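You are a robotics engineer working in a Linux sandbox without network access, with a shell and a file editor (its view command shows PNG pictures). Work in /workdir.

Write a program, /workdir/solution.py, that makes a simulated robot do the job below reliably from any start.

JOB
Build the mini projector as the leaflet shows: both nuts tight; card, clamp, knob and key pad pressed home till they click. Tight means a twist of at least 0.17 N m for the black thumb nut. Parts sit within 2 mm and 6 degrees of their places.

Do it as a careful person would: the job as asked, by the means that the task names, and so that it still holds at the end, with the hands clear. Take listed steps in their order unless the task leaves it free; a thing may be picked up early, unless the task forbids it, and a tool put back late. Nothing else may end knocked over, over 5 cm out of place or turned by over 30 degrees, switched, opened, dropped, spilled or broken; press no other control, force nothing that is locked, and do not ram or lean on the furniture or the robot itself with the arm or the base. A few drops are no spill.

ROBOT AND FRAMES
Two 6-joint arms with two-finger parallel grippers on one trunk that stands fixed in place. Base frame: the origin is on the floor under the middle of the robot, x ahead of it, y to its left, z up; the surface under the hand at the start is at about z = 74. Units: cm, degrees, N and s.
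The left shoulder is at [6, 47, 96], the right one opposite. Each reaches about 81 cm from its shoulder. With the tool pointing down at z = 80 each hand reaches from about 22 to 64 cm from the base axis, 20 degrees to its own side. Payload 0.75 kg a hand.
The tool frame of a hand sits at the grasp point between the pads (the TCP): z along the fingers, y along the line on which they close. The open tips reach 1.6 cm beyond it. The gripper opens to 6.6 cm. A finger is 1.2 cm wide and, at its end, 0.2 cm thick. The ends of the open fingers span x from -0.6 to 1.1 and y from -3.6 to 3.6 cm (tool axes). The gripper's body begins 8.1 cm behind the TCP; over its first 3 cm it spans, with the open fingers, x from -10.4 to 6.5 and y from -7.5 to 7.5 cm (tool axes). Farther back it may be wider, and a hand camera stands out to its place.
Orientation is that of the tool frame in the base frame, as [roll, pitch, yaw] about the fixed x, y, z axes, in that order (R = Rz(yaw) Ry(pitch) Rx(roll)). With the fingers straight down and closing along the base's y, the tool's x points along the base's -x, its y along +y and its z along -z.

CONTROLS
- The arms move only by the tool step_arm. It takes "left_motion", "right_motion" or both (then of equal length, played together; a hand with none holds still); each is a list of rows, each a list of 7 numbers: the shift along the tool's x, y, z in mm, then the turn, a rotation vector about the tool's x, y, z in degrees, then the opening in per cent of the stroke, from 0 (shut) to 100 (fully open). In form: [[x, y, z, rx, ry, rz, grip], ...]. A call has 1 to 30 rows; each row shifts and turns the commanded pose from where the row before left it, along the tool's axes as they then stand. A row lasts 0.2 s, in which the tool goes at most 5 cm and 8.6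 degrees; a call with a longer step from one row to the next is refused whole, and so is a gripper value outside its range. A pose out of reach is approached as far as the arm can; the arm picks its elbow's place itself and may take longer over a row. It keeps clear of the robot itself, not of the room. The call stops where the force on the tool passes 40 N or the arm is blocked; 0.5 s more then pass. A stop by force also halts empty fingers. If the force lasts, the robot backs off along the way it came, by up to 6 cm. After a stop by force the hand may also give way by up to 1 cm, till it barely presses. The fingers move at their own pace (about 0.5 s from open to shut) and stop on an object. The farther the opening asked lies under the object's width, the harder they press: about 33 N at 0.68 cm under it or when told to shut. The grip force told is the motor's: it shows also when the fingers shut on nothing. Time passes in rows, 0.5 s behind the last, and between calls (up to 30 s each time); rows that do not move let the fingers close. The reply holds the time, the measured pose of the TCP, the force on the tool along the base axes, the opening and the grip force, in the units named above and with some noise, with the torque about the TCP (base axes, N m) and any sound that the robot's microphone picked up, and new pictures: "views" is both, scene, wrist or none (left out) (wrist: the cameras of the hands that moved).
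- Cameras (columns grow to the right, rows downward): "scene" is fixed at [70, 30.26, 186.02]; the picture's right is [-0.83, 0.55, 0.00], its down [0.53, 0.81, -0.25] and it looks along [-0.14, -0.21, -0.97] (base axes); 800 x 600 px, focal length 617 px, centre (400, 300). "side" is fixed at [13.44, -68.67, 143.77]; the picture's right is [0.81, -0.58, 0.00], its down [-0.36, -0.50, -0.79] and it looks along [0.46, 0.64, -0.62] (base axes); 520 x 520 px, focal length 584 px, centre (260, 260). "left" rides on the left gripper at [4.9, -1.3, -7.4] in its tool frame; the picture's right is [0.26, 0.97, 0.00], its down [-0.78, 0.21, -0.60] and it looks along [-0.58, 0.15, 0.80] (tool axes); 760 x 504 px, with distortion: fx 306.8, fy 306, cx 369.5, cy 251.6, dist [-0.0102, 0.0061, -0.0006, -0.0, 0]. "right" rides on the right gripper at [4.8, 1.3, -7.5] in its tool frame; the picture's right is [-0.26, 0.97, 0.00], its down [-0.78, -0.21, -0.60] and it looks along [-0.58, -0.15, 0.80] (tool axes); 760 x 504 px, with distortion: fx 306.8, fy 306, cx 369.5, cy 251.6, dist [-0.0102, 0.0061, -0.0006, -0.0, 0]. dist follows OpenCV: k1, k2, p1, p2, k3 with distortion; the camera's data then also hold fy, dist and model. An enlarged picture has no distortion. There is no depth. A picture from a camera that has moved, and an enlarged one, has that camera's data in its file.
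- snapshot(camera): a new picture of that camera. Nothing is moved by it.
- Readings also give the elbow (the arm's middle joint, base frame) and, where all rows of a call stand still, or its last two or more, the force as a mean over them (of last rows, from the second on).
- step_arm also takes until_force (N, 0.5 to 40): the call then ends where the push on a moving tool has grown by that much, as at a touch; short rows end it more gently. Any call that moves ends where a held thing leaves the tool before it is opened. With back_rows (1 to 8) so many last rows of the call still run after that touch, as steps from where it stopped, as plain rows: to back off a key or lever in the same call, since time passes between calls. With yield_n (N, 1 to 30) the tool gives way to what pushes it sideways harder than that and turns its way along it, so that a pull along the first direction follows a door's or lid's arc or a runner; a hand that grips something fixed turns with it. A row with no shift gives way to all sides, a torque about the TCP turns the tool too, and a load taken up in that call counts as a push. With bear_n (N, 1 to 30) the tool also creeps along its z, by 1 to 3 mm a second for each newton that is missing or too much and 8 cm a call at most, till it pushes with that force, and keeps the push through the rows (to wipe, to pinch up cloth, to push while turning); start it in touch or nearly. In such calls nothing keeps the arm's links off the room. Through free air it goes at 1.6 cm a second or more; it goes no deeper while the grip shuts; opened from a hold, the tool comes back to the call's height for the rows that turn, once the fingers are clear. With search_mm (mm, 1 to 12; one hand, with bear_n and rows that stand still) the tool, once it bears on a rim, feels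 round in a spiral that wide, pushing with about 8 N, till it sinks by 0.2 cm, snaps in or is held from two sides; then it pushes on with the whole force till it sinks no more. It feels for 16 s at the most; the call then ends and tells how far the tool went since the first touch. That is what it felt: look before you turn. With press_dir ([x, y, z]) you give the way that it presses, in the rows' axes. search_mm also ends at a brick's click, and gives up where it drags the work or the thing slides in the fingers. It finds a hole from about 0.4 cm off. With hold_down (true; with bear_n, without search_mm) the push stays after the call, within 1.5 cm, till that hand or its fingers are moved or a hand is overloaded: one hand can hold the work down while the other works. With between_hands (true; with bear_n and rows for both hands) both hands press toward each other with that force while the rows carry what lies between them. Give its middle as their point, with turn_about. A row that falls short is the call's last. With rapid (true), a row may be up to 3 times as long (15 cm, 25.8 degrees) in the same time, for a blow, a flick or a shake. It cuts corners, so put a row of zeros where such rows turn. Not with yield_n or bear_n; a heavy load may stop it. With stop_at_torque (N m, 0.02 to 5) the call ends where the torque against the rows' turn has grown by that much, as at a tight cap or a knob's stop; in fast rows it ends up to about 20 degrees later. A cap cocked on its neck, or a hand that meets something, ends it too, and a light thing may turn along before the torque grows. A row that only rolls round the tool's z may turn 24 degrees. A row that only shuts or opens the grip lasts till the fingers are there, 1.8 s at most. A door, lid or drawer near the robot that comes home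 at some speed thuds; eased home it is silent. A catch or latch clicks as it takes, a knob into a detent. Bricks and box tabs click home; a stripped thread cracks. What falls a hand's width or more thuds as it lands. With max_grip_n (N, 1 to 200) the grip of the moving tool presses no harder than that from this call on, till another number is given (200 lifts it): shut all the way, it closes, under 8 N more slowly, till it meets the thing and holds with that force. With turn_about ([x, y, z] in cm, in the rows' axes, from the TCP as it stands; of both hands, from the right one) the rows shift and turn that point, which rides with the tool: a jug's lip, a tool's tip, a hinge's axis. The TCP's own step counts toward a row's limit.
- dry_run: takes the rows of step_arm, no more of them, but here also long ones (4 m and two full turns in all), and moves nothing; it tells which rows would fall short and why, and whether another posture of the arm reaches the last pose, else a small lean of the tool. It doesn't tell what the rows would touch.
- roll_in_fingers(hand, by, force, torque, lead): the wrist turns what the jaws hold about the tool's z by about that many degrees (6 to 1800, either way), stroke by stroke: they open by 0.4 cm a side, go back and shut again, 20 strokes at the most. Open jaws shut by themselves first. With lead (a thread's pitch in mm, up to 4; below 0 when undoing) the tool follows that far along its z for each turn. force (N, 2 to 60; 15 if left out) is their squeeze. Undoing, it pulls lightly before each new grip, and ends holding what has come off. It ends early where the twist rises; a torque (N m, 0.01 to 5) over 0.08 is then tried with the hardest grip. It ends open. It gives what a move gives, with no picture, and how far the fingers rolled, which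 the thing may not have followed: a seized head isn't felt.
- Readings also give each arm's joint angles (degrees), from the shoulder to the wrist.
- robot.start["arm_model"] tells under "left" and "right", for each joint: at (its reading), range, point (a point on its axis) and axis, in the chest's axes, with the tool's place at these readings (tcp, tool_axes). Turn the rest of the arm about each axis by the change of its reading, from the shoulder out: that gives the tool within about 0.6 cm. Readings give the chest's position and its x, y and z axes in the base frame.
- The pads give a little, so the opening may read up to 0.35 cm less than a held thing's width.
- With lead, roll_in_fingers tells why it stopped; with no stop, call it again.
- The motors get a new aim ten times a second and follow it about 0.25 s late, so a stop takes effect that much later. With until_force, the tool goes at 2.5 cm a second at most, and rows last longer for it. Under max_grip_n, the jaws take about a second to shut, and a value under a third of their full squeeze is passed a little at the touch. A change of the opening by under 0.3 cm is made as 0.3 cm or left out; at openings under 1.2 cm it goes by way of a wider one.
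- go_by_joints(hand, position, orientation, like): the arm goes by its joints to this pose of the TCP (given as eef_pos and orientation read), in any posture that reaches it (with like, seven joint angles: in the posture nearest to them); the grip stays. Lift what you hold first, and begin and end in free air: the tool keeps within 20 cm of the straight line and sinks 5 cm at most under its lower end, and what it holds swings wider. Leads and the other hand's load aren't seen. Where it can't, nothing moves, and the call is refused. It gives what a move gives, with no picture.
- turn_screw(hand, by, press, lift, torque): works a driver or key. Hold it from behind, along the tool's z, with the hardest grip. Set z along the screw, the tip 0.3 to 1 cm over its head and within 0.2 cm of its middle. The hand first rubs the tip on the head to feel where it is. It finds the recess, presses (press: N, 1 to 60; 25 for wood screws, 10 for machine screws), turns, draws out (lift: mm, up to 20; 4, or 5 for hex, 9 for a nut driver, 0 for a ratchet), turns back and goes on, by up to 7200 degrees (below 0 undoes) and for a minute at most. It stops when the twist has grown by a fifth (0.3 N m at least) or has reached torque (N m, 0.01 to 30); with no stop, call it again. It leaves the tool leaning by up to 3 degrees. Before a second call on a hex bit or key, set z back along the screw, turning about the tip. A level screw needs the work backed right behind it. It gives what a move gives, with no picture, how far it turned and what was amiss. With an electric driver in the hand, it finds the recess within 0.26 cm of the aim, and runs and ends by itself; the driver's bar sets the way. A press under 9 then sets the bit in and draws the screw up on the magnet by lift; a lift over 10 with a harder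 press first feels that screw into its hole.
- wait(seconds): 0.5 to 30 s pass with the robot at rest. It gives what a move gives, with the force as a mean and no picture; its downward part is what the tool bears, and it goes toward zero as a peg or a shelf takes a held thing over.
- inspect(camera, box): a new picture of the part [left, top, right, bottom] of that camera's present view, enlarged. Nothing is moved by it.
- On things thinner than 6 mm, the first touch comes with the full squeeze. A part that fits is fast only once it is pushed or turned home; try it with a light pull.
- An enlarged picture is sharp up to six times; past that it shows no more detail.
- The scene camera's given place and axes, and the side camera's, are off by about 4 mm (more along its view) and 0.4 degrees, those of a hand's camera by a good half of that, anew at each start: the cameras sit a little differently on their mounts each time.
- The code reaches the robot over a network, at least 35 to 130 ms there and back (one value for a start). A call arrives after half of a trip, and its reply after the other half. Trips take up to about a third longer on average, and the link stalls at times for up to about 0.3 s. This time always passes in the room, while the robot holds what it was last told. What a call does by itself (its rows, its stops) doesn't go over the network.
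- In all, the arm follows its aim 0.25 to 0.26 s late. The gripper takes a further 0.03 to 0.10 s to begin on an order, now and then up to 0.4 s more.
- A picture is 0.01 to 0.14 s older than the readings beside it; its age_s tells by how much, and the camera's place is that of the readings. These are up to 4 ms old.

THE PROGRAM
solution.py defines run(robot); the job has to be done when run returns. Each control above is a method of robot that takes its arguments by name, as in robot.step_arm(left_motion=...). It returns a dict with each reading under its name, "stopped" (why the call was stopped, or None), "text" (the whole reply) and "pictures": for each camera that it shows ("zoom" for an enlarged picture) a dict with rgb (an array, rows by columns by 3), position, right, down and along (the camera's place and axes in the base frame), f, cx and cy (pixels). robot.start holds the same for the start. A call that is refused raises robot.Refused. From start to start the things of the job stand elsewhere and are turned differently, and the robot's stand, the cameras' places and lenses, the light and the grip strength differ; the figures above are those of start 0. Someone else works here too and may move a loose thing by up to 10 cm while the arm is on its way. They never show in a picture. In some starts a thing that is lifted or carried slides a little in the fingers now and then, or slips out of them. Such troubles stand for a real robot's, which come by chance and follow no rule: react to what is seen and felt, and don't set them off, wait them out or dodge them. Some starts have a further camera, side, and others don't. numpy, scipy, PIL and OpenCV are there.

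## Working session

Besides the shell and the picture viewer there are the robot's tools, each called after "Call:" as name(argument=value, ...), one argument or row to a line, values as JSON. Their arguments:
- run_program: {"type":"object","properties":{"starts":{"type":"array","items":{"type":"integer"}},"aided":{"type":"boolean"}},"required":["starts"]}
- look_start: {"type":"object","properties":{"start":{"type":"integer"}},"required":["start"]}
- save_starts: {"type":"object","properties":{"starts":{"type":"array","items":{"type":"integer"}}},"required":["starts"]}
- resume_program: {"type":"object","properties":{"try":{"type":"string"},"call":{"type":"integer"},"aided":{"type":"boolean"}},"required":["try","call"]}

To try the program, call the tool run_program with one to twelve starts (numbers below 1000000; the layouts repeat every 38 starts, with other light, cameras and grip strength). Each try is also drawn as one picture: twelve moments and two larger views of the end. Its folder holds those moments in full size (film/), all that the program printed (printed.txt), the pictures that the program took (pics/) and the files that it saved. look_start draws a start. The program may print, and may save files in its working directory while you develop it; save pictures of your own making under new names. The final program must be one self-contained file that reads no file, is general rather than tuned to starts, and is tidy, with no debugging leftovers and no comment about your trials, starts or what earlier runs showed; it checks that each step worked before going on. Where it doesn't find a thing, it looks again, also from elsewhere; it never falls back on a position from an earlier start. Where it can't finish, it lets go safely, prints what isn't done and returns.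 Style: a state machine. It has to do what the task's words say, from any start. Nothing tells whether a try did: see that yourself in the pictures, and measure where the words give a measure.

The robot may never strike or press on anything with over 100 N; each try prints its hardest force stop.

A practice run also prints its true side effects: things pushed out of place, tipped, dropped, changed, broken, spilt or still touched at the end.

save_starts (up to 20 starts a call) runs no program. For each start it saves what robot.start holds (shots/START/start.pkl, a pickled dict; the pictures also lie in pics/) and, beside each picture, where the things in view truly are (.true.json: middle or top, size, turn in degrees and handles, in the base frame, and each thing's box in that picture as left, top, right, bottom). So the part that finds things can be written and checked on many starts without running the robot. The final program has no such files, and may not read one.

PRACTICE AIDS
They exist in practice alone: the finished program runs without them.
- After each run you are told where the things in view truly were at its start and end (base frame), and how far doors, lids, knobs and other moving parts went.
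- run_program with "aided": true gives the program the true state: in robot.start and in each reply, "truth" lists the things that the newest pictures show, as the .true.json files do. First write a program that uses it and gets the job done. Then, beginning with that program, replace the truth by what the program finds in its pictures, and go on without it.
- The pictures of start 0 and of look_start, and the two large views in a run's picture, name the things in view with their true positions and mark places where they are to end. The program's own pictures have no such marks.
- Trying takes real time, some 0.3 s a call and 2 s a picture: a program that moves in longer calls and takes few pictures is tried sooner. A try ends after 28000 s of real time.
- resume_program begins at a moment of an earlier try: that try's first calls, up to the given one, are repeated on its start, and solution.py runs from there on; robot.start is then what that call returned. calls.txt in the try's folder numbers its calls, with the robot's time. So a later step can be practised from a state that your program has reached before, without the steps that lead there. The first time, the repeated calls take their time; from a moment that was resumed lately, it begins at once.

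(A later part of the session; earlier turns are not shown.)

```bash
cd /workdir; cat src/60_sight.py
```

```text
# ---------------------------------------------------------------- what is where

ON_TABLE = spread(3.0, 0.02, 0.1, 20)
TUMBLED = spread(3.0, 0.3, 5, 20)
IN_HOLDER = spread(0.05, 0.02, 0.8, 0.8)
SNUG, NARROW, WIDE = ((0.05, 0.5),), ((0.05, 0.5), (0.5, 6)), ((0.15, 1.5), (0.9, 12))


def model_error(ray, radius):
    """The covariance that blur and small faults of a model leave in a pose, for a thing of this size at this ray."""
    blur = 0.008 + 0.0006 * np.linalg.norm(ray)
    cov = np.diag(np.square([blur] * 3 + [0.08 * DEG + blur / radius] * 3))
    cov[:3, :3] += np.outer(ray, ray) * (blur / radius) ** 2
    cov[3:, 3:] += (np.eye(3) - np.outer(unit(ray), unit(ray))) * (1.5 * blur / radius) ** 2
    return cov


class Thing(Frame):
    def __init__(self, belief, name):
        super().__init__(belief, None, np.eye(4), np.zeros((6, 6)))
        self.become(name)
        self.found = self.seated = self.sought = self.doubtful = self.lost = False
        self.grip, self.moves, self.shunned, self.sheen, self.least = None, 0, [], 0.0, 1.0

    def become(self, name):
        self.name, self.kind, self.shape = name, KINDS[name], KINDS[name].shape

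    @property
    def host(self):
        return self.parent if isinstance(self.parent, Thing) else None

    @property
    def held(self):
        return self.parent is not None and not self.host

    @property
    def known(self):
        return self.found and (not self.host or self.host.known)

    @property
    def centre(self):
        return apply(self.pose, self.shape.centre)


class World:
    """The things on the table, and the looks that find them and keep the arms' calibration."""

    def __init__(self, robot):
        self.robot, self.belief = robot, Belief()
        self.arms = {hand: Arm(robot, self.belief, hand) for hand in HANDS}
        self.cameras = {hand: arm.camera for hand, arm in self.arms.items()}
        self.cameras["scene"] = Frame(self.belief, None, camera_pose(robot.start["pictures"]["scene"]), spread(0.4, 0.8, 0.4, 0.4))
        self.things = [Thing(self.belief, name) for name in list(KINDS) + list(PAIRS) if name != "projector"]
        self.table, self.reserved, self.phantoms = np.zeros((0, 2), np.float32), [], []
        for holder in self.things:
            for name, site in holder.kind.sites:
                thing = next(t for t in self.missing() if t.name == name)
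                thing.attach(holder, site, IN_HOLDER)
                thing.found = True

    def named(self, name):
        return next(thing for thing in self.things if thing.name == name)

    def missing(self):
        return [thing for thing in self.things if not thing.found]

    def riders(self, frame):
        return [thing for thing in self.things if thing.found and thing.rides_on(frame)]

    def load(self, thing):
        """What rides on a thing, as (shape, pose in the thing's frame)."""
        return [(rider.shape, inv(thing.pose) @ rider.pose) for rider in self.riders(thing)]

    def forget(self, thing):
        thing.attach(None, thing.pose, TUMBLED)
        thing.found, thing.seated, thing.sought, thing.least = False, False, True, 1.0
        thing.lost = thing.doubtful = bool(thing.kind.pinches) and thing.name != "chassis"

    def close_up(self, chassis):
        """Once the cover is on, the chassis and all that it holds count as one thing."""
        self.things = [thing for thing in self.things if not thing.rides_on(chassis)]
        chassis.become("projector")

    def obstacles(self, *without):
        left_out = [thing for frame in without for thing in [frame] + self.riders(frame)]
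        return [(PLATFORM, np.eye(4))] + [(t.shape, t.pose) for t in self.things if t.known and t not in left_out]

    def occluders(self, view, *without):
        items = self.obstacles(*without)
        for arm in self.arms.values():
            items += arm.hand_items() + ([] if arm.camera is view.camera else arm.link_items())
        return items

    def room(self, points, *without):
        """How far places on the table (... x 2) are from every thing and from the table's edge."""
        points = np.concatenate([points, np.zeros(points.shape[:-1] + (1,))], -1)
        sides = ConvexHull(self.table).equations
        room = -(points[..., :2] @ sides[:, :2].T + sides[:, 2]).max(-1) - 1
        for shape, pose in self.obstacles(*without) + self.reserved:
            points[..., 2] = apply(pose, shape.centre)[2]
            outside = np.abs(apply(inv(pose), points) - shape.centre) - (shape.high - shape.centre)
            room = np.minimum(room, np.linalg.norm(np.maximum(outside, 0), axis=-1))
        return room

    def view(self, eye, centre=None, radius=0.0):
        """A new picture from a camera, enlarged round a place if one is given."""
        picture, camera = self.robot.start["pictures"][eye], self.cameras[eye]
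        size = np.array(picture["rgb"].shape[1::-1])
        low, span = np.zeros(2), size
        if centre is not None:
            whole = View(picture, camera)
            span = size * np.clip(2 * max(radius, 5.6) * whole.scale_at(centre) / size[1], 1 / 6, 1)
            low = np.clip(whole.project(centre) - span / 2, 0, size - span)
        corners = [int(round(v)) for v in (*low, *(low + span))]
        reply = self.robot.inspect(camera=eye, box=corners)
        for arm in self.arms.values():
            arm.heard += reply["text"]
        return View(reply["pictures"]["zoom"], camera)

    # -- measuring known things

    def lever(self, camera, frame, shape):
        """How the error terms move a shape, about its centre, as the camera sees it."""
        return adjoint(shift(*-apply(frame.pose, shape.centre))) @ (frame.sway() - camera.sway())

    def doubt(self, camera, frame, shape):
        H = self.lever(camera, frame, shape)
        return H @ self.belief.cov @ H.T

    def absorb(self, camera, frame, shape, found):
        """Feeds what a fit adds to its prior into the filter. A thing that has clearly moved is loosened first."""
        posterior = np.linalg.inv(found.cov)
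        noise = np.linalg.inv(posterior - 0.999 * np.linalg.inv(found.prior))
        seen = offset(shape, frame.pose, found.start) + noise @ posterior @ offset(shape, found.start, found.pose)
        noise = noise + model_error(apply(frame.pose, shape.centre) - camera.pose[:3, 3], shape.radius)
        if isinstance(frame, Thing) and seen @ np.linalg.solve(self.doubt(camera, frame, shape) + noise, seen) > 30:
            frame.loosen(spread(0.5, 0.5, 5, 5) if frame.parent else spread(0.5, 0.01, 0.05, 5))
        self.belief.update(self.lever(camera, frame, shape), seen, noise)

    def measure(self, view, thing, slacks, least=0.27, lead=1.18):
        """Fits a known thing in a view, allowing in turn for each slack (cm, degrees). A slacker fit is believed
        only if it is better by this lead. True if the thing was seen."""
        others, riders, tried, least = self.occluders(view, thing), self.load(thing), [], min(least, thing.least)
        for move, spin in slacks:
            free = spread(move, move, spin, spin) if thing.parent else spread(move, 0.05, 0.3, spin)
            if thing.held:
                pivot = adjoint(shift(*-thing.centre) @ thing.parent.pose @ shift(*PINCH))
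                free = pivot @ np.diag(np.square([move, move / 3, move, spin * DEG / 3, spin * DEG, spin * DEG / 3])) @ pivot.T
            prior = 1.5 * self.doubt(view.camera, thing, thing.shape) + free
            tried.append(fit(view, thing.shape, thing.pose, prior, others, riders))
            if tried[-1].merit > least + 0.15:
                break
        found = max(tried, key=lambda f: f.merit / lead ** min(tried.index(f), 1.3))
        note("measure", thing, view, found)
        if found.merit > least:
            self.absorb(view.camera, thing, thing.shape, found)
        return found.merit > least

    def turned_round(self, view, thing):
        """Whether a lopsided thing on the table fits the view better the other way round."""
        others, prior = self.occluders(view, thing), spread(0.25, 0.05, 0.5, 3)
        flipped = shift(*thing.centre) @ turn(2, 180) @ shift(*-thing.centre) @ thing.pose
        as_is, other = (fit(view, thing.shape, pose, prior, others) for pose in (thing.pose, flipped))
        if other.merit > as_is.merit + 0.03:
            self.enter(thing, view.camera, other)
        return other.merit > as_is.merit + 0.03

    def sits(self, view, thing, seat):
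        """How well a view shows a thing in its seat, and the best fit that is free to leave the seat."""
        others, riders = self.occluders(view, thing), self.load(thing)
        doubt = 1.5 * self.doubt(view.camera, thing.host, thing.host.shape)
        lever = adjoint(shift(*thing.host.centre - apply(seat, thing.shape.centre)))
        snug, loose = (fit(view, thing.shape, seat, lever @ doubt @ lever.T + free, others, riders)
                       for free in (spread(0.04, 0.03, 0.8, 0.8), spread(0.3, 0.5, 8, 8)))
        note("verify", thing, view, snug, loose, offset(thing.shape, seat, loose.pose))
        return snug.merit, loose

    def audit(self):
        """Checks with the scene camera that no cloth shows where a thing should be. Returns the things that have moved."""
        view, moved = self.view("scene"), []
        cloth = np.linalg.norm(view.departure[..., 1:], axis=2) < 0.12
        hidden = silhouette(view, [item for arm in self.arms.values() for item in arm.hand_items() + arm.link_items()], 3)
        for thing in self.things:
            if thing.found and not thing.parent and thing.name != "leaflet":
                body = cv2.erode(silhouette(view, [(thing.shape, thing.pose)]).astype(np.uint8), np.ones((5, 5), np.uint8)) > 0
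                shown = cloth[body & ~hidden]
                if len(shown) > 0.5 * body.sum() and shown.sum() > 8 + (thing.sheen + 0.06) * len(shown):
                    note("audit", thing, shown.sum(), len(shown))
                    before = thing.pose
                    if not self.measure(self.view("scene", thing.centre, thing.shape.radius + 2), thing, WIDE):
                        self.forget(thing)
                    if thing.found and gap(before, thing.pose)[0] < 0.8:
                        thing.sheen = min(shown.mean(), 0.6)
                    else:
                        moved.append(thing)
        return moved

    def measure_fingers(self, view, arm):
        """The fingers in the hand's own picture show how its camera is mounted."""
        shape = jaws(round(arm.opening, 2))
        prior = 1.5 * self.doubt(view.camera, arm.tool, shape) + spread(0.02, 0.02, 0.1, 0.1)
        found = fit(view, shape, arm.pose, prior)
        note("fingers", arm, view, found)
        if found.merit > 0.4:
            self.absorb(view.camera, arm.tool, shape, found)

    # -- finding missing things

    def free_pixels(self, view):
        """Where the view shows the table, or its strip in the ledge's shade, with nothing known before it."""
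        corners = np.vstack([self.table, self.table[self.table[:, 0] < LEDGE_FRONT + 3.5] - (3.5, 0)])
        slab = Shape([Solid([(x, y, z) for x, y in corners for z in (TABLE, TABLE + 0.1)], CLOTH, True)], 20)
        grid = pixel_grid((0, 0), view.size // 4 + 1) * 4
        places = view.on_plane(grid.reshape(-1, 2), TABLE)
        sides = slab.planes[np.abs(slab.planes[:, 2]) < 0.5]
        on_table = ((places @ sides[:, :3].T + sides[:, 3]).max(1) < -1).reshape(grid.shape[:2])
        on_table = np.kron(on_table, np.ones((4, 4), bool))[:view.size[1], :view.size[0]]
        margin = int(0.35 * view.scale_at(view.on_plane(view.size / 2, TABLE)) + 0.5)
        return on_table & ~silhouette(view, self.occluders(view), margin)

    def blobs(self, view, least):
        """Unexplained patches of at least this area (square cm), as (pixel, radius in cm)."""
        marked = (np.linalg.norm(view.departure[..., 1:], axis=2) > 0.19) & self.free_pixels(view)
        marked = cv2.morphologyEx(marked.astype(np.uint8), cv2.MORPH_OPEN, np.ones((3, 3), np.uint8))
        _, _, stats, middles = cv2.connectedComponentsWithStats(marked)
        found = []
        for (_, _, width, height, area), uv in zip(stats[1:], middles[1:]):
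            scale = view.scale_at(view.on_plane(uv, TABLE))
            if area > least * scale ** 2:
                found.append((uv, math.hypot(width, height) / 2 / scale))
        return found

    def guesses(self, view, direction, radius, names):
        """What the blob in this direction may be, as (merit, name, fit, contents)."""
        def ground(z):
            return view.on_plane(view.project(direction), z)

        large = KINDS[names[0]].large
        small = view.shrunk(min(1.0, (2.0 if large else 5.5) / view.scale_at(ground(TABLE))))
        matcher, drawn = Matcher(small, self.free_pixels(small)), []
        reach = int((0.4 * radius + 0.7) * small.scale_at(ground(TABLE)))
        for name in names:
            kind, contents = KINDS[name], self.load(self.named(name))
            for rest, load in itertools.product(kind.rests[:kind.usual], [contents, []] if name == "cradle" and contents else [contents]):
                span = 360 // sum(np.allclose((rest @ twin)[2, :3], rest[2, :3]) for twin in kind.twins)
                for yaw in range(-20, 21, 5) if name == "leaflet" else range(0, span, 15):
                    pose = turn(2, yaw) @ rest
                    centre = apply(pose, kind.shape.centre)
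                    pose = shift(*ground(centre[2]) - centre) @ pose
                    drawn.append((*matcher.slide([(kind.shape, np.eye(4))] + load, pose, reach), name, load))
        drawn.sort(key=lambda entry: -entry[0])
        chosen, others = [], self.occluders(view)
        for gain, pose, name, load in drawn:
            alike = [T for _, T, n, _ in chosen if n == name]
            fresh = all(gap(T, pose @ twin)[1] > 35 for T in alike for twin in KINDS[name].twins)
            if gain > 0.6 * drawn[0][0] > 0 and len(chosen) < 6 and len(alike) < max(3, 6 // len(names)) and fresh:
                chosen.append((gain / drawn[0][0], pose, name, load))
        results = []
        for share, pose, name, load in chosen:
            shape = KINDS[name].shape
            pose = matcher.slide([(shape, np.eye(4))] + load, pose, reach // 2)[1]
            centre = apply(pose, shape.centre)
            H = adjoint(shift(*-centre)) @ view.camera.sway()
            errors, ray = np.sqrt(np.diag(H @ self.belief.cov @ H.T)), np.r_[centre - view.pose[:3, 3], 0, 0, 0]
            prior = spread(*[0.5 if large else 0.2] * 2, 0.5 + errors[3:5].max() / DEG, 6)
            found = fit(view, shape, pose, prior + np.outer(ray, ray) * (errors[2] / ray[2]) ** 2, others, load, 2)
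            colours = likeness(view, shape, found.pose, others + [(s, found.pose @ T) for s, T in load])
            note("guess", name, view, found, share, colours)
            results.append((found.merit * (0.5 + 0.5 * share) * (0.6 + 0.4 * colours), name, found, load))
        return results

    def lay(self, thing, pose):
        """Notes that a thing lies on the table, in the rest nearest to this pose."""
        level, usual = thing.kind.levelled(pose), thing.kind.rest_near(pose)[0] < thing.kind.usual
        level = raised(level, TABLE - apply(level, thing.shape.vertices)[:, 2].min())
        thing.attach(None, level, ON_TABLE if usual and thing.name != "leaflet" else TUMBLED)
        thing.found, thing.sheen = True, 0.0

    def enter(self, thing, camera, found):
        self.lay(thing, found.pose)
        self.absorb(camera, thing, thing.shape, found)

    def credible(self, view, thing, pose):
        """A thing has to lie over the cloth, not behind the leaflet, and not where the scene camera has taken something else for it."""
        centre, leaflet = apply(pose, thing.shape.centre), self.named("leaflet")
        cloth = cv2.convexHull(np.vstack([self.table, view.table]).astype(np.float32))
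        depth, side, _ = apply(inv(leaflet.pose), centre)
        mistaken = any(name == thing.name and np.linalg.norm(centre[:2] - place) < 1.5 for name, place in self.phantoms)
        return (cv2.pointPolygonTest(cloth, centre[:2].tolist(), True) > -0.5 and not (leaflet.found and depth > 1 and abs(side) < 25)
                and not (mistaken and np.linalg.norm(view.pose[:3, 3] - centre) > 60))

    def discover(self, eye):
        """Looks for the missing things among what a camera shows on the table."""
        view = self.view(eye)
        if eye == "scene" and not len(self.table):
            self.table = view.table
        for least, wanted in ((150, lambda t: t.name == "leaflet"), (40, lambda t: t.kind.large),
                              (1.2, lambda t: not t.kind.large), (1.2, lambda t: not t.kind.large)):
            names = list(dict.fromkeys(t.name for t in self.missing() if wanted(t)))
            guesses = []
            for uv, radius in self.blobs(view, least) if names else []:
                place = view.on_plane(uv, TABLE + 1.5)
                if least > 100:
                    guesses += self.guesses(view, place, radius, names)
                elif radius < 9 or least > 10:
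                    guesses += self.guesses(self.view(eye, place, radius + 4), place, radius, names)
            for merit, name, found, contents in sorted(guesses, key=lambda guess: -guess[0]):
                thing = next((t for t in self.missing() if t.name == name), None)
                if (thing and merit > 0.2 and (thing.kind.large or self.credible(view, thing, found.pose))
                        and clearance(thing.shape, found.pose, self.obstacles()[1:]) > -0.3):
                    note("enter", name, view, found, merit)
                    self.enter(thing, view.camera, found)
                    for absent in [] if contents else self.riders(thing):
                        self.forget(absent)

    # -- finding parts that have fallen

    def glimpse(self, view, thing):
        """A frozen view and what it shows besides this thing, once the other things in it have been measured."""
        for other in self.things:
            if other.found and not other.parent and other is not thing and other.name != "leaflet":
                if view.inside(view.project(apply(other.pose, other.shape.wire))).mean() > (0.25 if other.kind.large else 0.9):
                    self.measure(view, other, NARROW)
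        return view.frozen(), self.occluders(view, thing)

    def put(self, thing, found):
        """Notes that a fallen part lies as this fit has it: flat on the table, or else on what props it up."""
        pose = max((found.pose @ guise for guise in thing.kind.guises), key=lambda T: T[2, 2])
        if gap(thing.kind.levelled(pose), pose)[1] < 8 and apply(pose, thing.shape.vertices)[:, 2].min() < TABLE + 0.35:
            self.lay(thing, pose)
            thing.fade(0.0, spread(0.2, 0.05, 1, 3))
        else:
            props = [(clearance(thing.shape, pose, [(t.shape, t.pose)] + [(s, t.pose @ T) for s, T in self.load(t)]), k)
                     for k, t in enumerate(self.things) if t.found and not t.parent and t is not thing and (t.kind.large or t.kind.sites)]
            room, k = min(props, default=(1.0, 0))
            thing.attach(self.things[k] if room < 0.6 else None, pose, spread(0.15, 0.15, 3, 3))
        thing.found, thing.least = True, max(0.14, 0.7 * found.merit)

    def rummage(self, eye, thing):
        """Looks for a fallen part where it last was, at every odd patch on the cloth, and on the holders and large things."""
        whole, best = self.view(eye), (0.13, None)
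        places = [(whole.on_plane(uv, TABLE + 1), radius + 2) for uv, radius in self.blobs(whole, 0.8) if radius < 6 + thing.shape.radius]
        places += [(t.centre, t.shape.radius + 1) for t in self.things if t.found and t.name != "leaflet" and (t.kind.large or t.kind.sites)]
        places.sort(key=lambda entry: np.linalg.norm(entry[0] - thing.centre) - entry[1])
        for place, reach in [(np.r_[thing.centre[:2], TABLE + 2], 7)] + places[:12]:
            if best[0] < 0.3 and whole.inside(whole.project(place)) and apply(inv(whole.pose), place)[2] > 10:
                view, others = self.glimpse(self.view(eye, place, reach + thing.shape.radius), thing)
                rated = [pair for pair in suspects(view, thing.kind, others, place, reach) if self.credible(view, thing, pair[1].pose)]
                note("rivals", thing, view, rated)
                best = max([best] + rated, key=lambda pair: pair[0])
        if best[1]:
            self.put(thing, best[1])

    def reconsider(self, looks, thing, rivals):
        """Rates in all looks the ways in which a part may lie, as (rating, fit): the earlier rivals and those that
        the last look suggests. The best is believed."""
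        view, others = looks[-1]
        rivals = rivals[:5] + suspects(view, thing.kind, others, thing.centre, 4.5)[:4]
        rivals = distinct(thing.kind, [cross_check(looks, thing.shape, found) for _, found in rivals])
        rivals = [pair for pair in rivals if pair[0] > 0.13 and self.credible(view, thing, pair[1].pose)]
        note("rivals", thing, view, rivals)
        if rivals:
            self.put(thing, rivals[0][1])
        return rivals
```

```bash
cd /workdir; cat src/70_plan.py
```

```text
# ---------------------------------------------------------------- choosing grips, hands and places

TRAVEL_HEIGHT = TABLE + 9.0
LEANS = (0, 12, 25, 37, 45, 52, 65, 78)
HAND_CORNERS = np.array([(x, s * y, z) for s in (1, -1) for x, y, z in (
    (-0.143, 0, TIP), (0.855, 0, TIP), (-2.8, 3.3, -5), (2.9, 3.3, -4.6), (-2.2, 7.6, -7.6), (3, 7.6, -7.6), (7, 3.5, -6.6), (-10.4, 4, -8.1))])
GRIP = np.dtype([("pose", float, (4, 4)), ("axis", float, 3), ("width", float), ("span", float), ("cost", float)])
REGRASP, LEDGE_GUARD = 2.0, 1.4

Leg = collections.namedtuple("Leg", "hand grip spare goal final")


@functools.lru_cache(maxsize=None)
def grips_of(name, makeshift=False):
    """Tool poses in a kind's own frame. Makeshift grips meet its faces at an angle, or take it by its very edge,
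    and only serve to fetch it."""
    kind, grips = KINDS[name], []
    closing, half = (turn(2, 90), np.eye(4), turn(0, 90)), (kind.shape.high - kind.shape.low) / 2
    point = PINCH * (0, 1, 1) if name == "nut" else PINCH
    spins = kind.twins[:len(kind.twins) // 2] if len(kind.twins) > 2 else [np.eye(4)]
    slants = list(itertools.product((0, 2), (-45, -30, -15, 15, 30, 45))) if makeshift else [(0, 0)]
    pinches = [*itertools.product(kind.pinches, slants)] + [(pinch, (0, 0)) for pinch in edge_pinches(kind) if makeshift]
    for ((axis, middle, width, cost), (about, slant)), spin in itertools.product(pinches, spins):
        face = np.abs(closing[axis][:3, 2 - about]) @ half
        span = width / math.cos(slant * DEG) + 1.2 * abs(math.tan(slant * DEG))
        if span < FULL_OPENING - 0.6 and width / 2 * abs(math.tan(slant * DEG)) < face:
            base = spin @ shift(*middle) @ closing[axis]
            grips += [(base @ turn(about, slant) @ turn(1, quarter + lean) @ flip @ shift(*-point), base[:3, 1], width, span,
                       cost + abs(slant) / 15) for quarter, lean, flip in itertools.product(range(0, 360, 90), LEANS, HALF_TURN)]
    return np.array(grips, GRIP).view(np.recarray)


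def edge_pinches(kind):
    """A small kind's pinches moved out toward its edges and corners, where it still is as wide as they expect."""
    shape, found = kind.shape, []
    for axis, middle, width, cost in () if kind.large else kind.pinches:
        places = [[at] if k == axis else [at, shape.low[k] + 0.4, shape.high[k] - 0.4] for k, at in enumerate(middle)]
        for place in itertools.product(*places):
            pads = [np.add(place, side * (width / 2 - 0.1) * np.eye(3)[axis])[None] for side in (1, -1)]
            if np.abs(np.subtract(place, middle)).max() > 0.2 and all(shape.distance(pad, 1.0) < 0.08 for pad in pads):
                found.append((axis, place, width, cost + 0.7 + np.linalg.norm(np.subtract(place, shape.centre)) / 4))
    return found


def lift_for(shape, poses):
    """How far a thing has to be lifted to pass over all others."""
    return np.maximum(5.0, TRAVEL_HEIGHT - (poses[..., 2, :3] @ shape.vertices.T).min(-1) - poses[..., 2, 3])


def way_out(tool):
    """The steepest way up that runs along the fingers' faces; from under the ledge, the way along the fingers."""
    x, _, z = apply(tool, HAND_CORNERS).T
    return -tool[:3, 2] if ((x < LEDGE_FRONT + LEDGE_GUARD) & (z < LEDGE_TOP)).any() else unit(UP - tool[2, 1] * tool[:3, 1])


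def grip_costs(shape, poses, grips):
    """What it costs each hand to hold a thing at these poses with each grip, and to lift it from there."""
    upward = np.einsum("nk,gkj->ngj", poses[:, 2, :3], grips.pose[:, :3, 1:3])
    n, g = np.nonzero((np.abs(upward[..., 0]) < 0.7) & (upward[..., 1] < -0.48))
    low = poses[n] @ grips.pose[g]
    x, z = (low[:, k, :3] @ HAND_CORNERS.T + low[:, k, 3:] for k in (0, 2))
    tips, behind = HAND_CORNERS[:, 1] == 0, (x < LEDGE_FRONT + 0.4) & (z < LEDGE_TOP + 0.4)
    clear = z - tips * np.abs(low[:, 2, 1:2]) * (grips.span[g, None] / 2 + 0.45) > TABLE + np.where(tips, 0.1, 0.6)
    clear = (clear & ~(behind & (z > LEDGE_UNDERSIDE - 0.4))).all(1)
    n, g, low, behind = n[clear], g[clear], low[clear], behind[clear].any(1)
    high = low.copy()
    high[:, 2, 3] += lift_for(shape, poses)[n]
    costs = np.full((2, len(poses), len(grips)), np.inf, np.float32)
    for h, hand in enumerate(HANDS):
        costs[h, n, g] = np.maximum(strain(hand, low), strain(hand, high)) + grips.cost[g] + 3 * np.abs(low[:, 2, 1]) + behind
    return costs


def seat_costs(step, poses, grips):
    """Grip costs at a seat: a nut is held straight, and what is pressed home nearly so."""
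    upright = -poses[:, 2, :3] @ grips.pose[:, :3, 2].T
    penalty = {"screw": np.where(upright > 0.995, 0, np.inf), "click": 6 * (1 - upright)}.get(step.finish, 2 * (1 - upright))
    return grip_costs(KINDS[step.name].shape, poses, grips) + penalty.astype(np.float32)


def squared(local, grip, share=1.0):
    """A thing's pose in the tool frame once the fingers have centred it and turned it by this share toward their faces."""
    middle, axis = apply(local @ grip.pose, PINCH), local[:3, :3] @ grip.axis
    swing = np.cross(axis, (0, np.sign(axis[1]), 0))
    swing = unit(swing) * math.asin(min(1.0, np.linalg.norm(swing))) * share
    return shift(*middle * (1, 0, 1)) @ from_twist(np.r_[0, 0, 0, swing]) @ shift(*-middle) @ local


class Planner:
    """Finds how to bring a thing to its goal, setting it down to take it anew where one grip will not do."""

    def __init__(self, world):
        self.world = world

    def grips(self, thing):
        """The grips to choose from; the last is the present one, if the thing is held."""
        if not thing.held:
            return grips_of(thing.name)
        pose = inv(squared(thing.local, thing.grip))
        present = np.array([(pose, pose[:3, 1], thing.grip.width, thing.grip.width, 0.0)], GRIP)
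        return np.concatenate([grips_of(thing.name), present]).view(np.recarray)

    def start_costs(self, thing, grips):
        """What it costs each hand to take a thing where it is; a grip that has failed costs more."""
        if thing.held:
            costs = np.full((2, 1, len(grips)), np.inf, np.float32)
            costs[HANDS.index(thing.parent.parent.hand), 0, -1] = 0
            return costs
        costs = grip_costs(thing.shape, thing.pose[None], grips)
        failures = np.zeros_like(costs)
        for hand, pose in thing.shunned:
            failures[HANDS.index(hand)] += np.maximum(0, 1 - np.linalg.norm((grips.pose - pose)[:, :3, 1:3], axis=(1, 2)))
        return costs + failures ** 2

    def stations(self, thing, rests, without=(), pitch=4.0, yaws=12, most=None):
        """Free poses on the table, and the room round each; with most, only at so many roomy and handy spots."""
        far = 12 * (thing.name == "cover")
        spots = np.array([shift(x, y) for x in np.arange(24, 60 + far, pitch) for y in np.arange(-36 - far, 46 + far, pitch)])
        room = self.world.room(spots[:, :2, 3], thing, *without)
        order = np.argsort(np.linalg.norm(np.abs(spots[:, :2, 3]) - (38, 12), axis=1) / 4 - np.minimum(room, 9))
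        spots = spots[order[room[order] > (6 if thing.kind.large else 3)][:most]]
        turns = np.array([turn(2, 360 * k / yaws) @ rest for rest in rests for k in range(yaws)])
        poses = (spots[:, None] @ turns).reshape(-1, 4, 4)
        counts = (9, 6, 1) if thing.kind.large else (2, 2, 2)
        grid = np.array(list(itertools.product(*map(np.linspace, thing.shape.low, thing.shape.high, counts))))
        room = self.world.room(np.einsum("nij,kj->nki", poses[:, :2, :3], grid) + poses[:, None, :2, 3], thing, *without).min(1)
        return poses[room > 1.3], room[room > 1.3]

    def tightness(self, thing, pose, grip, spare, obstacles):
        """The least gap between the hand and anything else on its way down to this grip."""
        shape, tool = jaws(round(grip.span + 0.1, 2), spare), pose @ grip.pose
        near = [(s, T) for s, T in obstacles if np.linalg.norm(apply(T, s.centre) - tool[:3, 3]) < s.radius + 22]
        least = 0.6
        if grip.span > grip.width and thing.kind.large:
            least = clearance(thing.shape, raised(tool @ squared(inv(grip.pose), grip), 0.5), near, least)
        for height in (0, 0.8, 1.6, 3, 5, 8):
            above = raised(tool, height, way_out(tool))
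            passing = jaws(round(grip.span + 0.1 + spare / 2, 2)) if height or grip.span > grip.width else shape
            if least < 0 or clearance(passing, above, [(thing.shape, pose)], 0.1) < -0.02:
                return -1.0
            least = min(clearance(shape, above, near, least), clearance(PALM, above, near, least + 0.4) - 0.4)
        return least

    def check(self, thing, pose, grip, taking, obstacles):
        """The cost of the tight room for a grip at a pose, and how much wider than the thing the fingers may open."""
        options = []
        for spare, cost in ((min(1.6, FULL_OPENING - grip.span), 0), (0.7, 0.5)) if taking else ((0.4, 0),):
            least = self.tightness(thing, pose, grip, round(spare, 1), obstacles)
            ledge = clearance(jaws(round(grip.span + 0.1 + spare, 1)), pose @ grip.pose, obstacles[:1], LEDGE_GUARD)
            cost += min(4.0, 10 * (LEDGE_GUARD - ledge))
            options.append((np.inf if least < 0.02 else cost + 2 * max(0, 1 - least / (0.5 if taking else 0.25)), spare))
            if options[-1][0] < 0.5:
                break
        return min(options)

    def search(self, thing, grips, goals, goal_costs, stations=np.zeros((0, 4, 4)), tolls=()):
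        """The cheapest chain of at most three carries; grips are tested for room only once they are chosen."""
        nodes, ends, checked = np.concatenate([thing.pose[None], goals, stations]), 1 + len(goals), {}
        costs = np.concatenate([self.start_costs(thing, grips), goal_costs, grip_costs(thing.shape, stations, grips)], 1)
        usable = np.isfinite(costs).any((0, 1))
        costs, grips, tolls = costs[..., usable], grips[usable], np.r_[np.full(ends, np.inf), tolls].astype(np.float32)
        centres, roles = nodes[:, :3, :3] @ thing.shape.centre + nodes[:, :3, 3], np.digitize(np.arange(len(nodes)), (1, ends))
        obstacles = self.world.obstacles(thing)

        def test(n, g):
            result = (0, 0) if thing.held and n == 0 else self.check(thing, nodes[n], grips[g], not 0 < n < ends, obstacles)
            twins = np.flatnonzero((np.abs(centres - centres[n]).max(1) < 0.01) & (roles == roles[n]))
            apart = np.abs(nodes[twins, None] @ grips.pose - nodes[n] @ grips.pose[g]).max((2, 3))
            for k, j in zip(*np.nonzero((apart < 0.01) & (grips.span == grips.span[g]))):
                if (twins[k], j) not in checked:
                    checked[twins[k], j] = result
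                    costs[:, twins[k], j] += result[0]
            tolls[twins] += min(result[0], 1) / 4

        for _ in range(250 if len(grips) else 0):
            value = np.r_[np.inf, np.zeros(len(goals)), np.full(len(stations), np.inf)].astype(np.float32)
            onward, route, node = [costs + value[:, None]], [], 0
            for _ in range(2 if len(stations) else 0):
                value = np.minimum(value, (costs + onward[-1].min(1)[:, None]).min((0, 2)) + tolls)
                onward.append(costs + value[:, None])
            while onward and not 0 < node < ends:
                table = onward.pop()
                rest = table.min(1)
                while True:
                    totals = costs[:, node] + rest
                    h, g = np.unravel_index(totals.argmin(), totals.shape)
                    if node or (0, g) in checked or np.isinf(totals[h, g]):
                        break
                    test(0, g)
                route.append((h, g, node, table[h, :, g].argmin(), totals[h, g]))
                node = route[-1][3]
            if np.isinf(route[0][4]):
                break
            fresh = {(n, g) for _, g, a, b, _ in route for n in (a, b)} - set(checked)
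            if not fresh:
                return route[0][4], [Leg(HANDS[h], grips[g], checked[a, g][1], nodes[b], b < ends) for h, g, a, b, _ in route]
            for n, g in fresh:
                test(n, g)
        return np.inf, []

    def fetch(self, thing, goals, worth, final):
        """One carry with a makeshift grip to the best of these poses on the table."""
        grips = grips_of(thing.name, True)
        start = grip_costs(thing.shape, thing.pose[None], grips).min((0, 1))
        grips = grips[np.argsort(start)[:min(150, np.isfinite(start).sum())]]
        cost, legs = self.search(thing, grips, goals, grip_costs(thing.shape, goals, grips) + worth[:, None].astype(np.float32))
        return cost + REGRASP, [leg._replace(final=final) for leg in legs]

    def set_down(self, thing, rests, **choice):
        stations, room = self.stations(thing, rests, **choice)
        wobbly = np.where(stations[:, 2, 2] > 0.9, 0.5 * (thing.shape.high[:2].min() < 0.7), 0.2)
        return stations, REGRASP + wobbly + np.maximum(0, 1 - room / 4)

    def to_seat(self, thing, step, host):
        """The cost and legs of a plan for a step, trying the more roundabout ways only if need be."""
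        grips, (fallen, lying) = self.grips(thing), thing.kind.rest_near(thing.pose)
        goals = host.pose @ step.seat @ np.array(thing.kind.twins)
        goal_costs = seat_costs(step, goals, grips)
        plans = [self.search(thing, grips, goals, goal_costs)]
        if plans[0][0] > 1.5 * REGRASP:
            plans.append(self.search(thing, grips, goals, goal_costs, *self.set_down(thing, [lying] + thing.kind.rests[:bool(fallen)])))
        if fallen and min(cost for cost, _ in plans) > 1e3:
            plans.append(self.turn_over(thing, lying))
        limit = goal_costs.min() + (5 * (1 + thing.moves) + 4 * bool(fallen)) * REGRASP
        if min(cost for cost, _ in plans) > limit and thing.moves < 5 and not thing.held:
            stations, tolls = self.set_down(thing, [lying])
            costs = grip_costs(thing.shape, stations, grips)
            onward = np.minimum((costs + goal_costs.min(1)[:, None]).min((0, 2)), costs.min((0, 2)) + goal_costs.min() + 3 * REGRASP)
            cost, legs = self.fetch(thing, stations, tolls + onward, False)
            plans.append((cost + 4 * REGRASP * bool(fallen), legs))
        return min(plans, key=lambda plan: plan[0])

    def turn_over(self, thing, lying):
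        """A plan that lays a fallen thing on a side nearer to upright. It may be taken above its middle, and
        let go aslant where its weight brings it the rest of the way."""
        kind, grips = thing.kind, self.grips(thing)
        high = grips[:len(grips) - thing.held].copy()
        high.pose, high.cost = shift(*0.25 * lying[2, :3]) @ high.pose, high.cost + 0.5
        grips = np.concatenate([high, grips]).view(np.recarray)
        grips = grips[(grips.pose[:, :3, 2] @ lying[2, :3] < -0.48) | (np.arange(len(grips)) == len(grips) - 1)]
        rests = np.array([rest @ twin for rest in kind.rests if rest[2, 2] > lying[2, 2] + 0.3 for twin in kind.twins[:12]])
        slants = [kind.laid(turn(axis, angle) @ rest) for rest in rests for axis in (0, 1) for angle in (12, -12, 26, -26)
                  if kind.poise(turn(axis, 1.7 * angle) @ rest) > 1.005 * kind.poise(turn(axis, angle) @ rest)]
        goals, tolls = self.set_down(thing, [*rests, *slants], pitch=8.0, most=6)
        nearness = (goals[:, 2, :3] @ rests[:, 2, :3].T).round(4)
        worth = tolls + 2 * REGRASP * (np.arccos(rests[nearness.argmax(1), 2, 2].round(4)) + np.arccos(nearness.max(1)))
        cost, legs = self.search(thing, grips, goals, grip_costs(thing.shape, goals, grips) + worth[:, None].astype(np.float32),
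                                 *self.set_down(thing, [lying], pitch=8.0, most=8))
        return cost, [leg._replace(final=False) for leg in legs]

    def to_table(self, thing, goals, worth):
        """A plan that ends at the best of these poses on the table."""
        grips = self.grips(thing)
        plan = self.search(thing, grips, goals, grip_costs(thing.shape, goals, grips) + worth[:, None].astype(np.float32))
        if plan[0] > worth.min(initial=0) + 3 * REGRASP and not thing.held:
            plan = min(plan, self.fetch(thing, goals, worth, True), key=lambda plan: plan[0])
        return plan

    def aside(self, thing):
        """A plan that takes a part to a free place where it is easily taken again."""
        stations, tolls = self.set_down(thing, [thing.kind.rest_near(thing.pose)[1]])
        costs = grip_costs(thing.shape, stations, grips_of(thing.name))
        return self.to_table(thing, stations, tolls + costs.min((0, 2)) + np.linalg.norm(stations[:, :2, 3] - thing.centre[:2], axis=1) / 50)

    def bench_costs(self, poses):
        """How awkward the leaflet's steps would be with the chassis at each of these poses."""
        seats, nearest = {"chassis": np.eye(4), "projector": np.eye(4)}, poses[:, 0, 3] - np.abs(poses[:, 0, :2]) @ KINDS["chassis"].shape.high[:2]
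        total = np.maximum(0, 34 - poses[:, 0, 3]) / 6 + 3 * np.maximum(0, LEDGE_FRONT + 4.5 - nearest)
        for step in LEAFLET_STEPS:
            seats[step.name] = seats[step.host] @ step.seat
            thing, grips = self.world.named(step.name), grips_of(step.name)
            fetch = np.array([np.linalg.norm(thing.centre[:2] - SHOULDER[hand][:2]) for hand in HANDS]) * thing.known
            fetch = (np.maximum(fetch - 55, 0) / 8) ** 2
            grips = grips[(grips.cost < 0.2) & (grips.pose[:, 2, 2] < -0.7)][:28]
            at_seat = seat_costs(step, poses @ seats[step.name], grips).min(2)
            total = total + np.minimum((at_seat + np.minimum(fetch - fetch.min(), REGRASP * (4 if thing.kind.large else 1))[:, None]).min(0), 30)
        return total

    def loose_parts(self):
        return [t for t in self.world.things if t.known and t.kind.pinches and not t.kind.large and not t.parent]

    def in_the_way(self, poses):
        """For each loose small part and each chassis pose, whether the part lies on that place."""
        loose = self.loose_parts()
        hits = np.zeros((len(loose), len(poses)), bool)
        for k, thing in enumerate(loose):
            points = apply(thing.pose, thing.shape.vertices)
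            points = points[ConvexHull(points[:, :2]).vertices]
            local = np.einsum("nki,nij->nkj", points - poses[:, None, :3, 3], poses[:, :3, :2])
            hits[k] = (np.abs(local) < KINDS["chassis"].shape.high[:2] + 1.3).all(2).any(1)
        return hits

    def ease(self, thing, obstacles):
        """The cost and the tool pose of the best way to take a thing where it lies among these obstacles."""
        grips, best, tool = grips_of(thing.name), np.inf, None
        costs = grip_costs(thing.shape, thing.pose[None], grips).min((0, 1))
        for g in np.argsort(costs)[:40]:
            cost = costs[g] + self.check(thing, thing.pose, grips[g], True, obstacles)[0] if costs[g] < best else np.inf
            if cost < best:
                best, tool = cost, thing.pose @ grips[g].pose
        return best, tool

    def blockers(self, wanted):
        """The loose things that may keep the hand from a part, each with the place that has to be free.
        First come those that alone stand in the way, then the part's neighbours."""
        near = [t for t in self.world.things if t.known and t.kind.pinches and not t.parent and t.moves < 4
                and t is not wanted and t.name != "chassis" and np.linalg.norm(t.centre - wanted.centre) < 20 + t.shape.radius]
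        near.sort(key=lambda t: np.linalg.norm(t.centre - wanted.centre))
        for thing in near if np.isinf(self.ease(wanted, self.world.obstacles(wanted))[0]) else ():
            cost, tool = self.ease(wanted, self.world.obstacles(wanted, thing))
            if np.isfinite(cost):
                yield thing, apply(tool, (0, 0, -7))
        for thing in near:
            if np.linalg.norm(thing.centre - wanted.centre) < 7 + 1.5 * wanted.shape.radius + thing.shape.radius / 2:
                yield thing, wanted.centre

    def shut_in(self, thing, chassis, bench):
        """Whether a loose part would be much harder to take with the finished projector standing at the bench."""
        if np.linalg.norm(thing.centre - bench[:3, 3]) > 28:
            return False
        others = self.world.obstacles(thing, chassis)
        return self.ease(thing, others + [(KINDS["projector"].shape, bench)])[0] > min(self.ease(thing, others)[0] + 1.2, 30)

    def bench(self, chassis):
        """Where the empty chassis should stand for the hands to reach all its seats."""
        poses, room = self.stations(chassis, chassis.kind.rests, self.loose_parts(), 2.0, 24)
        grips = grips_of("chassis")
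        grips = grips[grips.pose[:, 2, 2] < -0.7]
        start = np.minimum(grip_costs(chassis.shape, chassis.pose[None], grips), 9)
        worth = REGRASP * self.in_the_way(poses).sum(0) + 2 * np.maximum(0, 1 - room / 3)
        worth += (grip_costs(chassis.shape, poses, grips) + start).min((0, 2))
        rough = worth + np.linalg.norm(poses[:, :2, 3] - (36, 6), axis=1) / 2
        best = np.argsort(rough)[:600]
        worth = worth[best] + self.bench_costs(poses[best])
        now = self.bench_costs(chassis.pose[None])[0]
        note("bench", now, worth.min(initial=np.inf))
        return poses[best[worth.argmin()]] if worth.min(initial=np.inf) + REGRASP < now else chassis.pose
```

```bash
cd /workdir; cat src/55_arm.py; cat dev/hooks.py; cat dev/seg.py dev/drops.py
```

```text
# ---------------------------------------------------------------- arms

RUN_IN = 1.2


class Trouble(Exception):
    """A step did not work out; the state machine looks again and retries."""


def pose_of(reply, hand):
    T = shift(*reply[hand + "_eef_pos"])
    T[:3, :3] = Rotation.from_euler("xyz", reply[hand + "_orientation"], degrees=True).as_matrix()
    return T


def line(A, B, step=2.5):
    """Poses from A (left out) to B, slowing toward the end."""
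    distance, angle = gap(A, B)
    count = math.ceil(1.5 * max(distance / step, angle / 6.0, 0.1))
    return [blend(A, B, 1 - (1 - (i + 1) / count) ** 1.5) for i in range(count)]


class Arm:
    """Moves the true tool pose, making up for the joints' offsets, sag and friction."""

    SAG = np.array([0.0, -0.115, -0.14, -0.8, -0.8, 0.0])
    FRICTION = np.array([0.25, 0.7, 0.4, 0.12, 0.15, 0.3])
    STICKY = np.array([0.2, 0.2, 0.2, 0.06, 0.06, 0.3])
    RUN_UP = np.array([0.35, 0.4, 0.35, 0.25, 0.25, 0.6])
    STIFFNESS = np.array([2.0, 4.3, 2.1, 0.43, 1.0, 0.3])
    WRIST = np.array([0, 0, 0, 1, 1, 1])
    FLEX = spread(0.025, 0.025, 0.1, 0.06)

    def __init__(self, robot, belief, hand):
        self.robot, self.hand = robot, hand
        self.joints = Joints(belief, hand)
        self.tool = Frame(belief, self.joints, np.eye(4), self.FLEX)
        self.aim, self.grip, self.heard = None, FULL_OPENING, ""
        self.way, self.bias, self.slant, self.height, self.up = np.ones(6), np.zeros(3), np.zeros(6), 0.0, UP
        self.calibrated = self.parked = False
        self.adrift = True
        self.take(robot.start)
        self.mount = inv(pose_of(robot.start, hand)) @ camera_pose(robot.start["pictures"][hand])
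        self.camera = Frame(belief, self.tool, self.mount, spread(0.2, 0.25, 0.15, 0.15))

    @property
    def pose(self):
        return self.tool.pose

    @property
    def roll(self):
        return MIRROR[self.hand] * self.joints.read[5]

    def shoulder_torque(self, weight):
        """What the shoulder has to bear (N m) with this weight (N) in the hand."""
        return gravity_torques(self.hand, self.joints.read)[1] - weight * jacobian(self.hand, self.joints.read)[2, 1] / 100

    def hand_items(self):
        return [(jaws(round(self.opening, 1)), self.pose), (PALM, self.pose)]

    def link_items(self):
        frames = link_frames(self.hand, self.joints.read)
        return [(UPPER_LINK, frames[1]), (FORE_LINK, frames[2])]

    def take(self, reply):
        self.reply, self.opening = reply, reply[self.hand + "_opening"]
        self.force = np.array(reply.get(self.hand + "_mean force", reply[self.hand + "_contact_force"]))
        self.twist = -pose_of(reply, self.hand)[:3, 2] @ reply[self.hand + "_wrist_torque"]
        self.heard += reply["text"]
        read = inverse(self.hand, pose_of(reply, self.hand))
        told = np.delete(reply[self.hand + "_joint angles"], 2)
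        self.follow(read if np.abs(read - told).max() < 3 else told)
        if reply["stopped"]:
            sag = self.SAG * gravity_torques(self.hand, self.joints.read)
            self.aim = forward(self.hand, self.joints.read + sag - np.clip(sag, -self.FRICTION, self.FRICTION))
            self.bias, self.adrift = np.zeros(3), True
        return reply

    def follow(self, read):
        before = self.joints.pose
        self.joints.take(read)
        distance, angle = gap(before, self.joints.pose)
        keep = math.exp(-distance / 25 - angle / 60)
        self.tool.fade(keep, self.FLEX)
        self.tool.local = from_twist(keep * to_twist(self.tool.local))

    def angles(self, pose):
        """The joint readings at which the tool truly has this pose."""
        q = inverse(self.hand, pose @ inv(self.tool.local))
        if np.isnan(q).any():
            raise Trouble("a pose is out of reach")
        return q - self.joints.offsets - Joints.BENDING * gravity_torques(self.hand, q)

    def aim_for(self, q):
        """The pose to command so that the joints, turning the way they do, come to rest at these readings."""
        return shift(*self.bias) @ forward(self.hand, q + self.SAG * gravity_torques(self.hand, q) + self.FRICTION * self.way)

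    def row(self, step):
        self.aim = self.aim @ from_twist(step)
        return [*step[:3] * 10, *step[3:] / DEG, min(100.0, 100 * self.grip / FULL_OPENING)]

    def rows_to(self, aims):
        rows = []
        for target in aims:
            distance, angle = gap(self.aim, target)
            for left in range(math.ceil(max(distance / 4.8, angle / 8.3, 0.5)), 0, -1):
                rows.append(self.row(to_twist(inv(self.aim) @ target) / left))
        return rows

    def roll_rows(self, degrees, pace):
        count = math.ceil(abs(degrees) / pace)
        return [self.row(np.r_[0, 0, 0, 0, 0, degrees / count * DEG]) for _ in range(count)]

    def play(self, rows, **options):
        """Runs rows; returns why they were stopped, if they were."""
        self.parked = False
        for first in range(0, len(rows), 30):
            motion = {self.hand + "_motion": np.array(rows[first:first + 30]).tolist()}
            if self.take(self.robot.step_arm(**motion, **options))["stopped"]:
                break
        return self.reply["stopped"]

    def send(self, aims, **options):
        if self.play(self.rows_to(aims), **options):
            raise Trouble("the %s arm %s" % (self.hand, self.reply["stopped"]))

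    def jump(self, pose):
        """Goes by the joints through free air. That makes the commanded pose known again, as it is not after a stop."""
        q, self.bias = self.angles(pose), np.zeros(3)
        aim = self.aim_for(q)
        angles = Rotation.from_matrix(aim[:3, :3]).as_euler("xyz", degrees=True)
        reply = self.robot.go_by_joints(hand=self.hand, position=aim[:3, 3].tolist(), orientation=angles.tolist(),
                                        like=np.insert(q, 2, 0).tolist())
        self.aim, self.adrift = aim, False
        self.take(reply)

    def aims_along(self, path):
        """Commands for a path of joint readings. A joint that would have to turn back only a little stays."""
        expected, aims = self.joints.read, []
        for q in path:
            moves = ((q - expected) * self.way > 0) | (np.abs(q - expected) > self.STICKY)
            self.way = np.where(moves, np.sign(q - expected), self.way)
            expected = np.where(moves, q, expected)
            aims.append(self.aim_for(expected))
        return aims

    def glide(self, poses, **options):
        """Follows true tool poses."""
        self.send(self.aims_along([self.angles(pose) for pose in poses]), **options)

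    def leaning(self, pose, force):
        """The command that keeps the tool at a pose while it bears straight down with this force."""
        q = self.angles(pose)
        torques = -force * jacobian(self.hand, q)[2] / 100
        self.way = np.where(np.abs(torques) > 0.3 * self.STIFFNESS * self.FRICTION, np.sign(torques), self.way)
        return self.aim_for(q + torques / self.STIFFNESS)

    def slanted(self, gate, height):
        return self.angles(raised(gate, height, self.up)) - np.clip(height / RUN_IN, 0, 1.4) * self.slant

    def line_up(self, gate, path, scale=1.0, up=UP):
        """Follows a path to above a gate pose and starts down toward it. Each joint gets a run-up, so that it
        keeps turning one way from here on and its friction stays the same."""
        self.up, natural = up, self.angles(gate) - self.angles(raised(gate, RUN_IN, up))
        way = np.where(np.abs(natural) > 0.06, np.sign(natural), self.way)
        self.slant, self.height = scale * way * np.maximum(self.RUN_UP - np.abs(natural), 0), 1.5 * RUN_IN
        aims = self.aims_along([self.angles(pose) - 1.4 * self.slant for pose in path + [raised(gate, self.height, up)]])
        self.way = way
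        self.creep(gate, RUN_IN, 0.8, aims)

    def creep(self, gate, height, gain=0.0, lead=(), **options):
        """Sinks to this height over the gate, and learns with this gain how far the tool falls short of its aim."""
        heights = np.linspace(self.height, height, 1 + max(2, math.ceil(abs(self.height - height) / 0.35)))[1:]
        self.height = height
        self.send([*lead] + [self.aim_for(self.slanted(gate, h)) for h in heights], **options)
        error = forward(self.hand, self.slanted(gate, height))[:3, 3] - forward(self.hand, self.joints.read)[:3, 3]
        note("servo", self, error)
        if np.linalg.norm(error) < (1.2 if lead else 0.7):
            self.bias = np.clip(self.bias + gain * error, -0.9, 0.9)

    def settle(self, pose):
        """Makes up for most of what the tool misses a pose by, but for no more than a few millimetres."""
        error = self.angles(pose) - self.joints.read
        error *= min(0.8, 0.4 / max(1e-6, np.linalg.norm(self.miss(pose))))
        way = np.where(np.abs(error) > self.STICKY, np.sign(error), self.way)
        change = np.where(error * way > 0, error, 0) + self.FRICTION * (way - self.way)
        self.way = way
        self.send([forward(self.hand, inverse(self.hand, self.aim) + change)] * 2)
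        note("servo", self, self.miss(pose))

    def rock(self, pose, force, size):
        """Bears down at a pose while the wrist circles the tips by up to size (cm) and twists them to and fro."""
        q = inverse(self.hand, self.leaning(pose, force)) - self.FRICTION * self.way * self.WRIST
        self.way, aims = self.way * (1 - self.WRIST), []
        for k, share in enumerate(np.r_[np.linspace(0.25, 1, 7), np.ones(6), 0.7, 0.4, 0]):
            swing = np.array([0, 0, 0, math.cos(k), math.sin(k), math.sin(1.4 * k)])
            reach = self.FRICTION + size / DEG / np.array([1, 1, 1, HAND_LENGTH * max(0.5, math.sin(q[4] * DEG)), HAND_LENGTH, 5.5])
            aims.append(forward(self.hand, q + share * swing * reach))
        self.send(aims)

    def miss(self, pose, point=(0, 0, TIP)):
        """How far a point that rides on the tool is from where this tool pose would put it."""
        return apply(pose, point) - apply(self.pose, point)

    def set_grip(self, opening, **options):
        self.grip = min(max(opening, 0.0), FULL_OPENING)
        self.send([self.aim] * 2, **options)

def drop_hook(names, patience=7, share=1.0):
    def hook(job):
        rng = np.random.default_rng(int(job.robot.start['left_eef_pos'][0] * 100)); S = dict(armed=False, done=set(), since=0, left=len(job.steps))
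        play0, carry0, choose0 = Arm.play, Job.carry, Job.choose
        def play(arm, rows, **o):
            if S['armed']:
                S['armed'] = False; rows = rows[:30]; k = int(rng.integers(0, max(1, len(rows) - 1)))
                rows = [list(r) for r in rows[:k + 2]]
                for r in rows[k:]: r[6] = min(100, r[6] + 45)
                play0(arm, rows); print('   DROPPED %s row %d at %s' % (job.thing.name, k, _f(job.thing.centre, 0)))
                arm.aim, arm.adrift = forward(arm.hand, arm.joints.read), True
                job.world.forget(job.thing); arm.grip = min(6.6, arm.grip + 2.5)
                raise Trouble('the held thing left the tool (test)')
            return play0(arm, rows, **o)
        def carry(j):
            if j.step and j.thing.name in names and len(j.steps) not in S['done']:
                S['done'].add(len(j.steps)); S['armed'] = rng.random() < share
            return carry0(j)
        def choose(j):
            if S['left'] != len(j.steps): S['left'], S['since'] = len(j.steps), j.troubles
            if j.steps and j.troubles - S['since'] > patience and not j.holding:
                name = j.steps.pop(0).name; print('GAVE UP ' + name); j.turned = None
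                if name == 'board': j.steps = [s for s in j.steps if s.name != 'card']
                if name == 'cover': j.steps = []
                lost = [t for t in j.world.things if t.name == name and not t.seated]
                t = min(lost, key=lambda t: t.known); t.seated, t.doubtful, t.sought = True, False, False
                S['left'], S['since'] = len(j.steps), j.troubles
            return choose0(j)
        Arm.play, Job.carry, Job.choose = play, carry, choose
    return hook
SMALL = ('board', 'speaker', 'card', 'funnel', 'lamp', 'orange plate', 'white plate', 'blue plate', 'fan', 'mirror', 'lens', 'clamp', 'nut', 'keypad', 'knob')
import sys,re
run,a,b=sys.argv[1],int(sys.argv[2]),int(sys.argv[3]); c=0; out=[]
for l in open('/workdir/runs/%s/log.txt'%run):
    m=re.match(r'([A-Z_]+) t=\d+ cpu=\d+ c(\d+)',l)
    if m: c=int(m.group(2))
    if a<=c<=b and 'servo' not in l and 'fingers 0' not in l:
        if m: out.append('\n%s c%d'%(m.group(1),c)) if m.group(1) not in('CHOOSE','RECOVER','LIFT','RELEASE') else None
        else: out.append(' | '+re.sub(r'; the commanded.*','',l.strip()) [:170] if len(sys.argv)>4 or not l.startswith('   see') else ' | '+re.sub(r' d=\[.*\] \[[^]]*\]','',l.strip())[4:])
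print(''.join(out))
import sys,re,glob,collections
run=sys.argv[1]; tot=collections.Counter()
for f in sorted(glob.glob('/workdir/runs/%s_start*/log.txt'%run),key=lambda f:int(re.findall(r'start(\d+)',f)[0])):
    s=re.findall(r'start(\d+)',f)[0]
    if len(sys.argv)>2 and s not in sys.argv[2:]: continue
    print('==',s); cur=None; c=0
    def flush(res):
        global cur
        if cur:
            t=[]; 
            for x in cur['t']:
                if t and t[-1][0]==x: t[-1][1]+=1
                else: t.append([x,1])
            print('  c%d-%d %s %s | %s | %s'%(cur['c'],c,cur['n'],res,cur['land'],'; '.join(a+('*%d'%n if n>1 else '') for a,n in t)[:230])); tot[res.split()[0]]+=1
        cur=None
    for l in open(f):
        m=re.match(r'[A-Z_]+ t=\d+ cpu=\d+ c(\d+)',l)
        if m: c=int(m.group(1)); continue
        if 'DROPPED' in l:
            flush('next'); cur=dict(n=re.findall(r'DROPPED (.*) row',l)[0],c=c,t=[],land='')
        elif cur and 'TRUTH' in l and not cur['land'] and {'white plate':'grooved','orange plate':'orange','blue plate':'blue','lens':'projector lens'}.get(cur['n'],cur['n']) in l: cur['land']=re.sub(r' yaw.*','',l.split('-> ')[1].strip())
        elif cur and 'SEATED' in l: flush('ok' if 'OFF' not in l else 'OFF '+l.strip())
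        elif 'GAVE UP' in l: 
            if cur: flush('GAVEUP')
            else: print('  ',c,l.strip())
        elif cur and re.match(r'[a-z_]+: ',l) and '(test)' not in l:
            cur['t'].append(re.sub(r'stopped in row.*?: |the |; the commanded.*','',l.strip()).replace(cur['n'],'#')[:48])
    flush('end')
print(tot)
```

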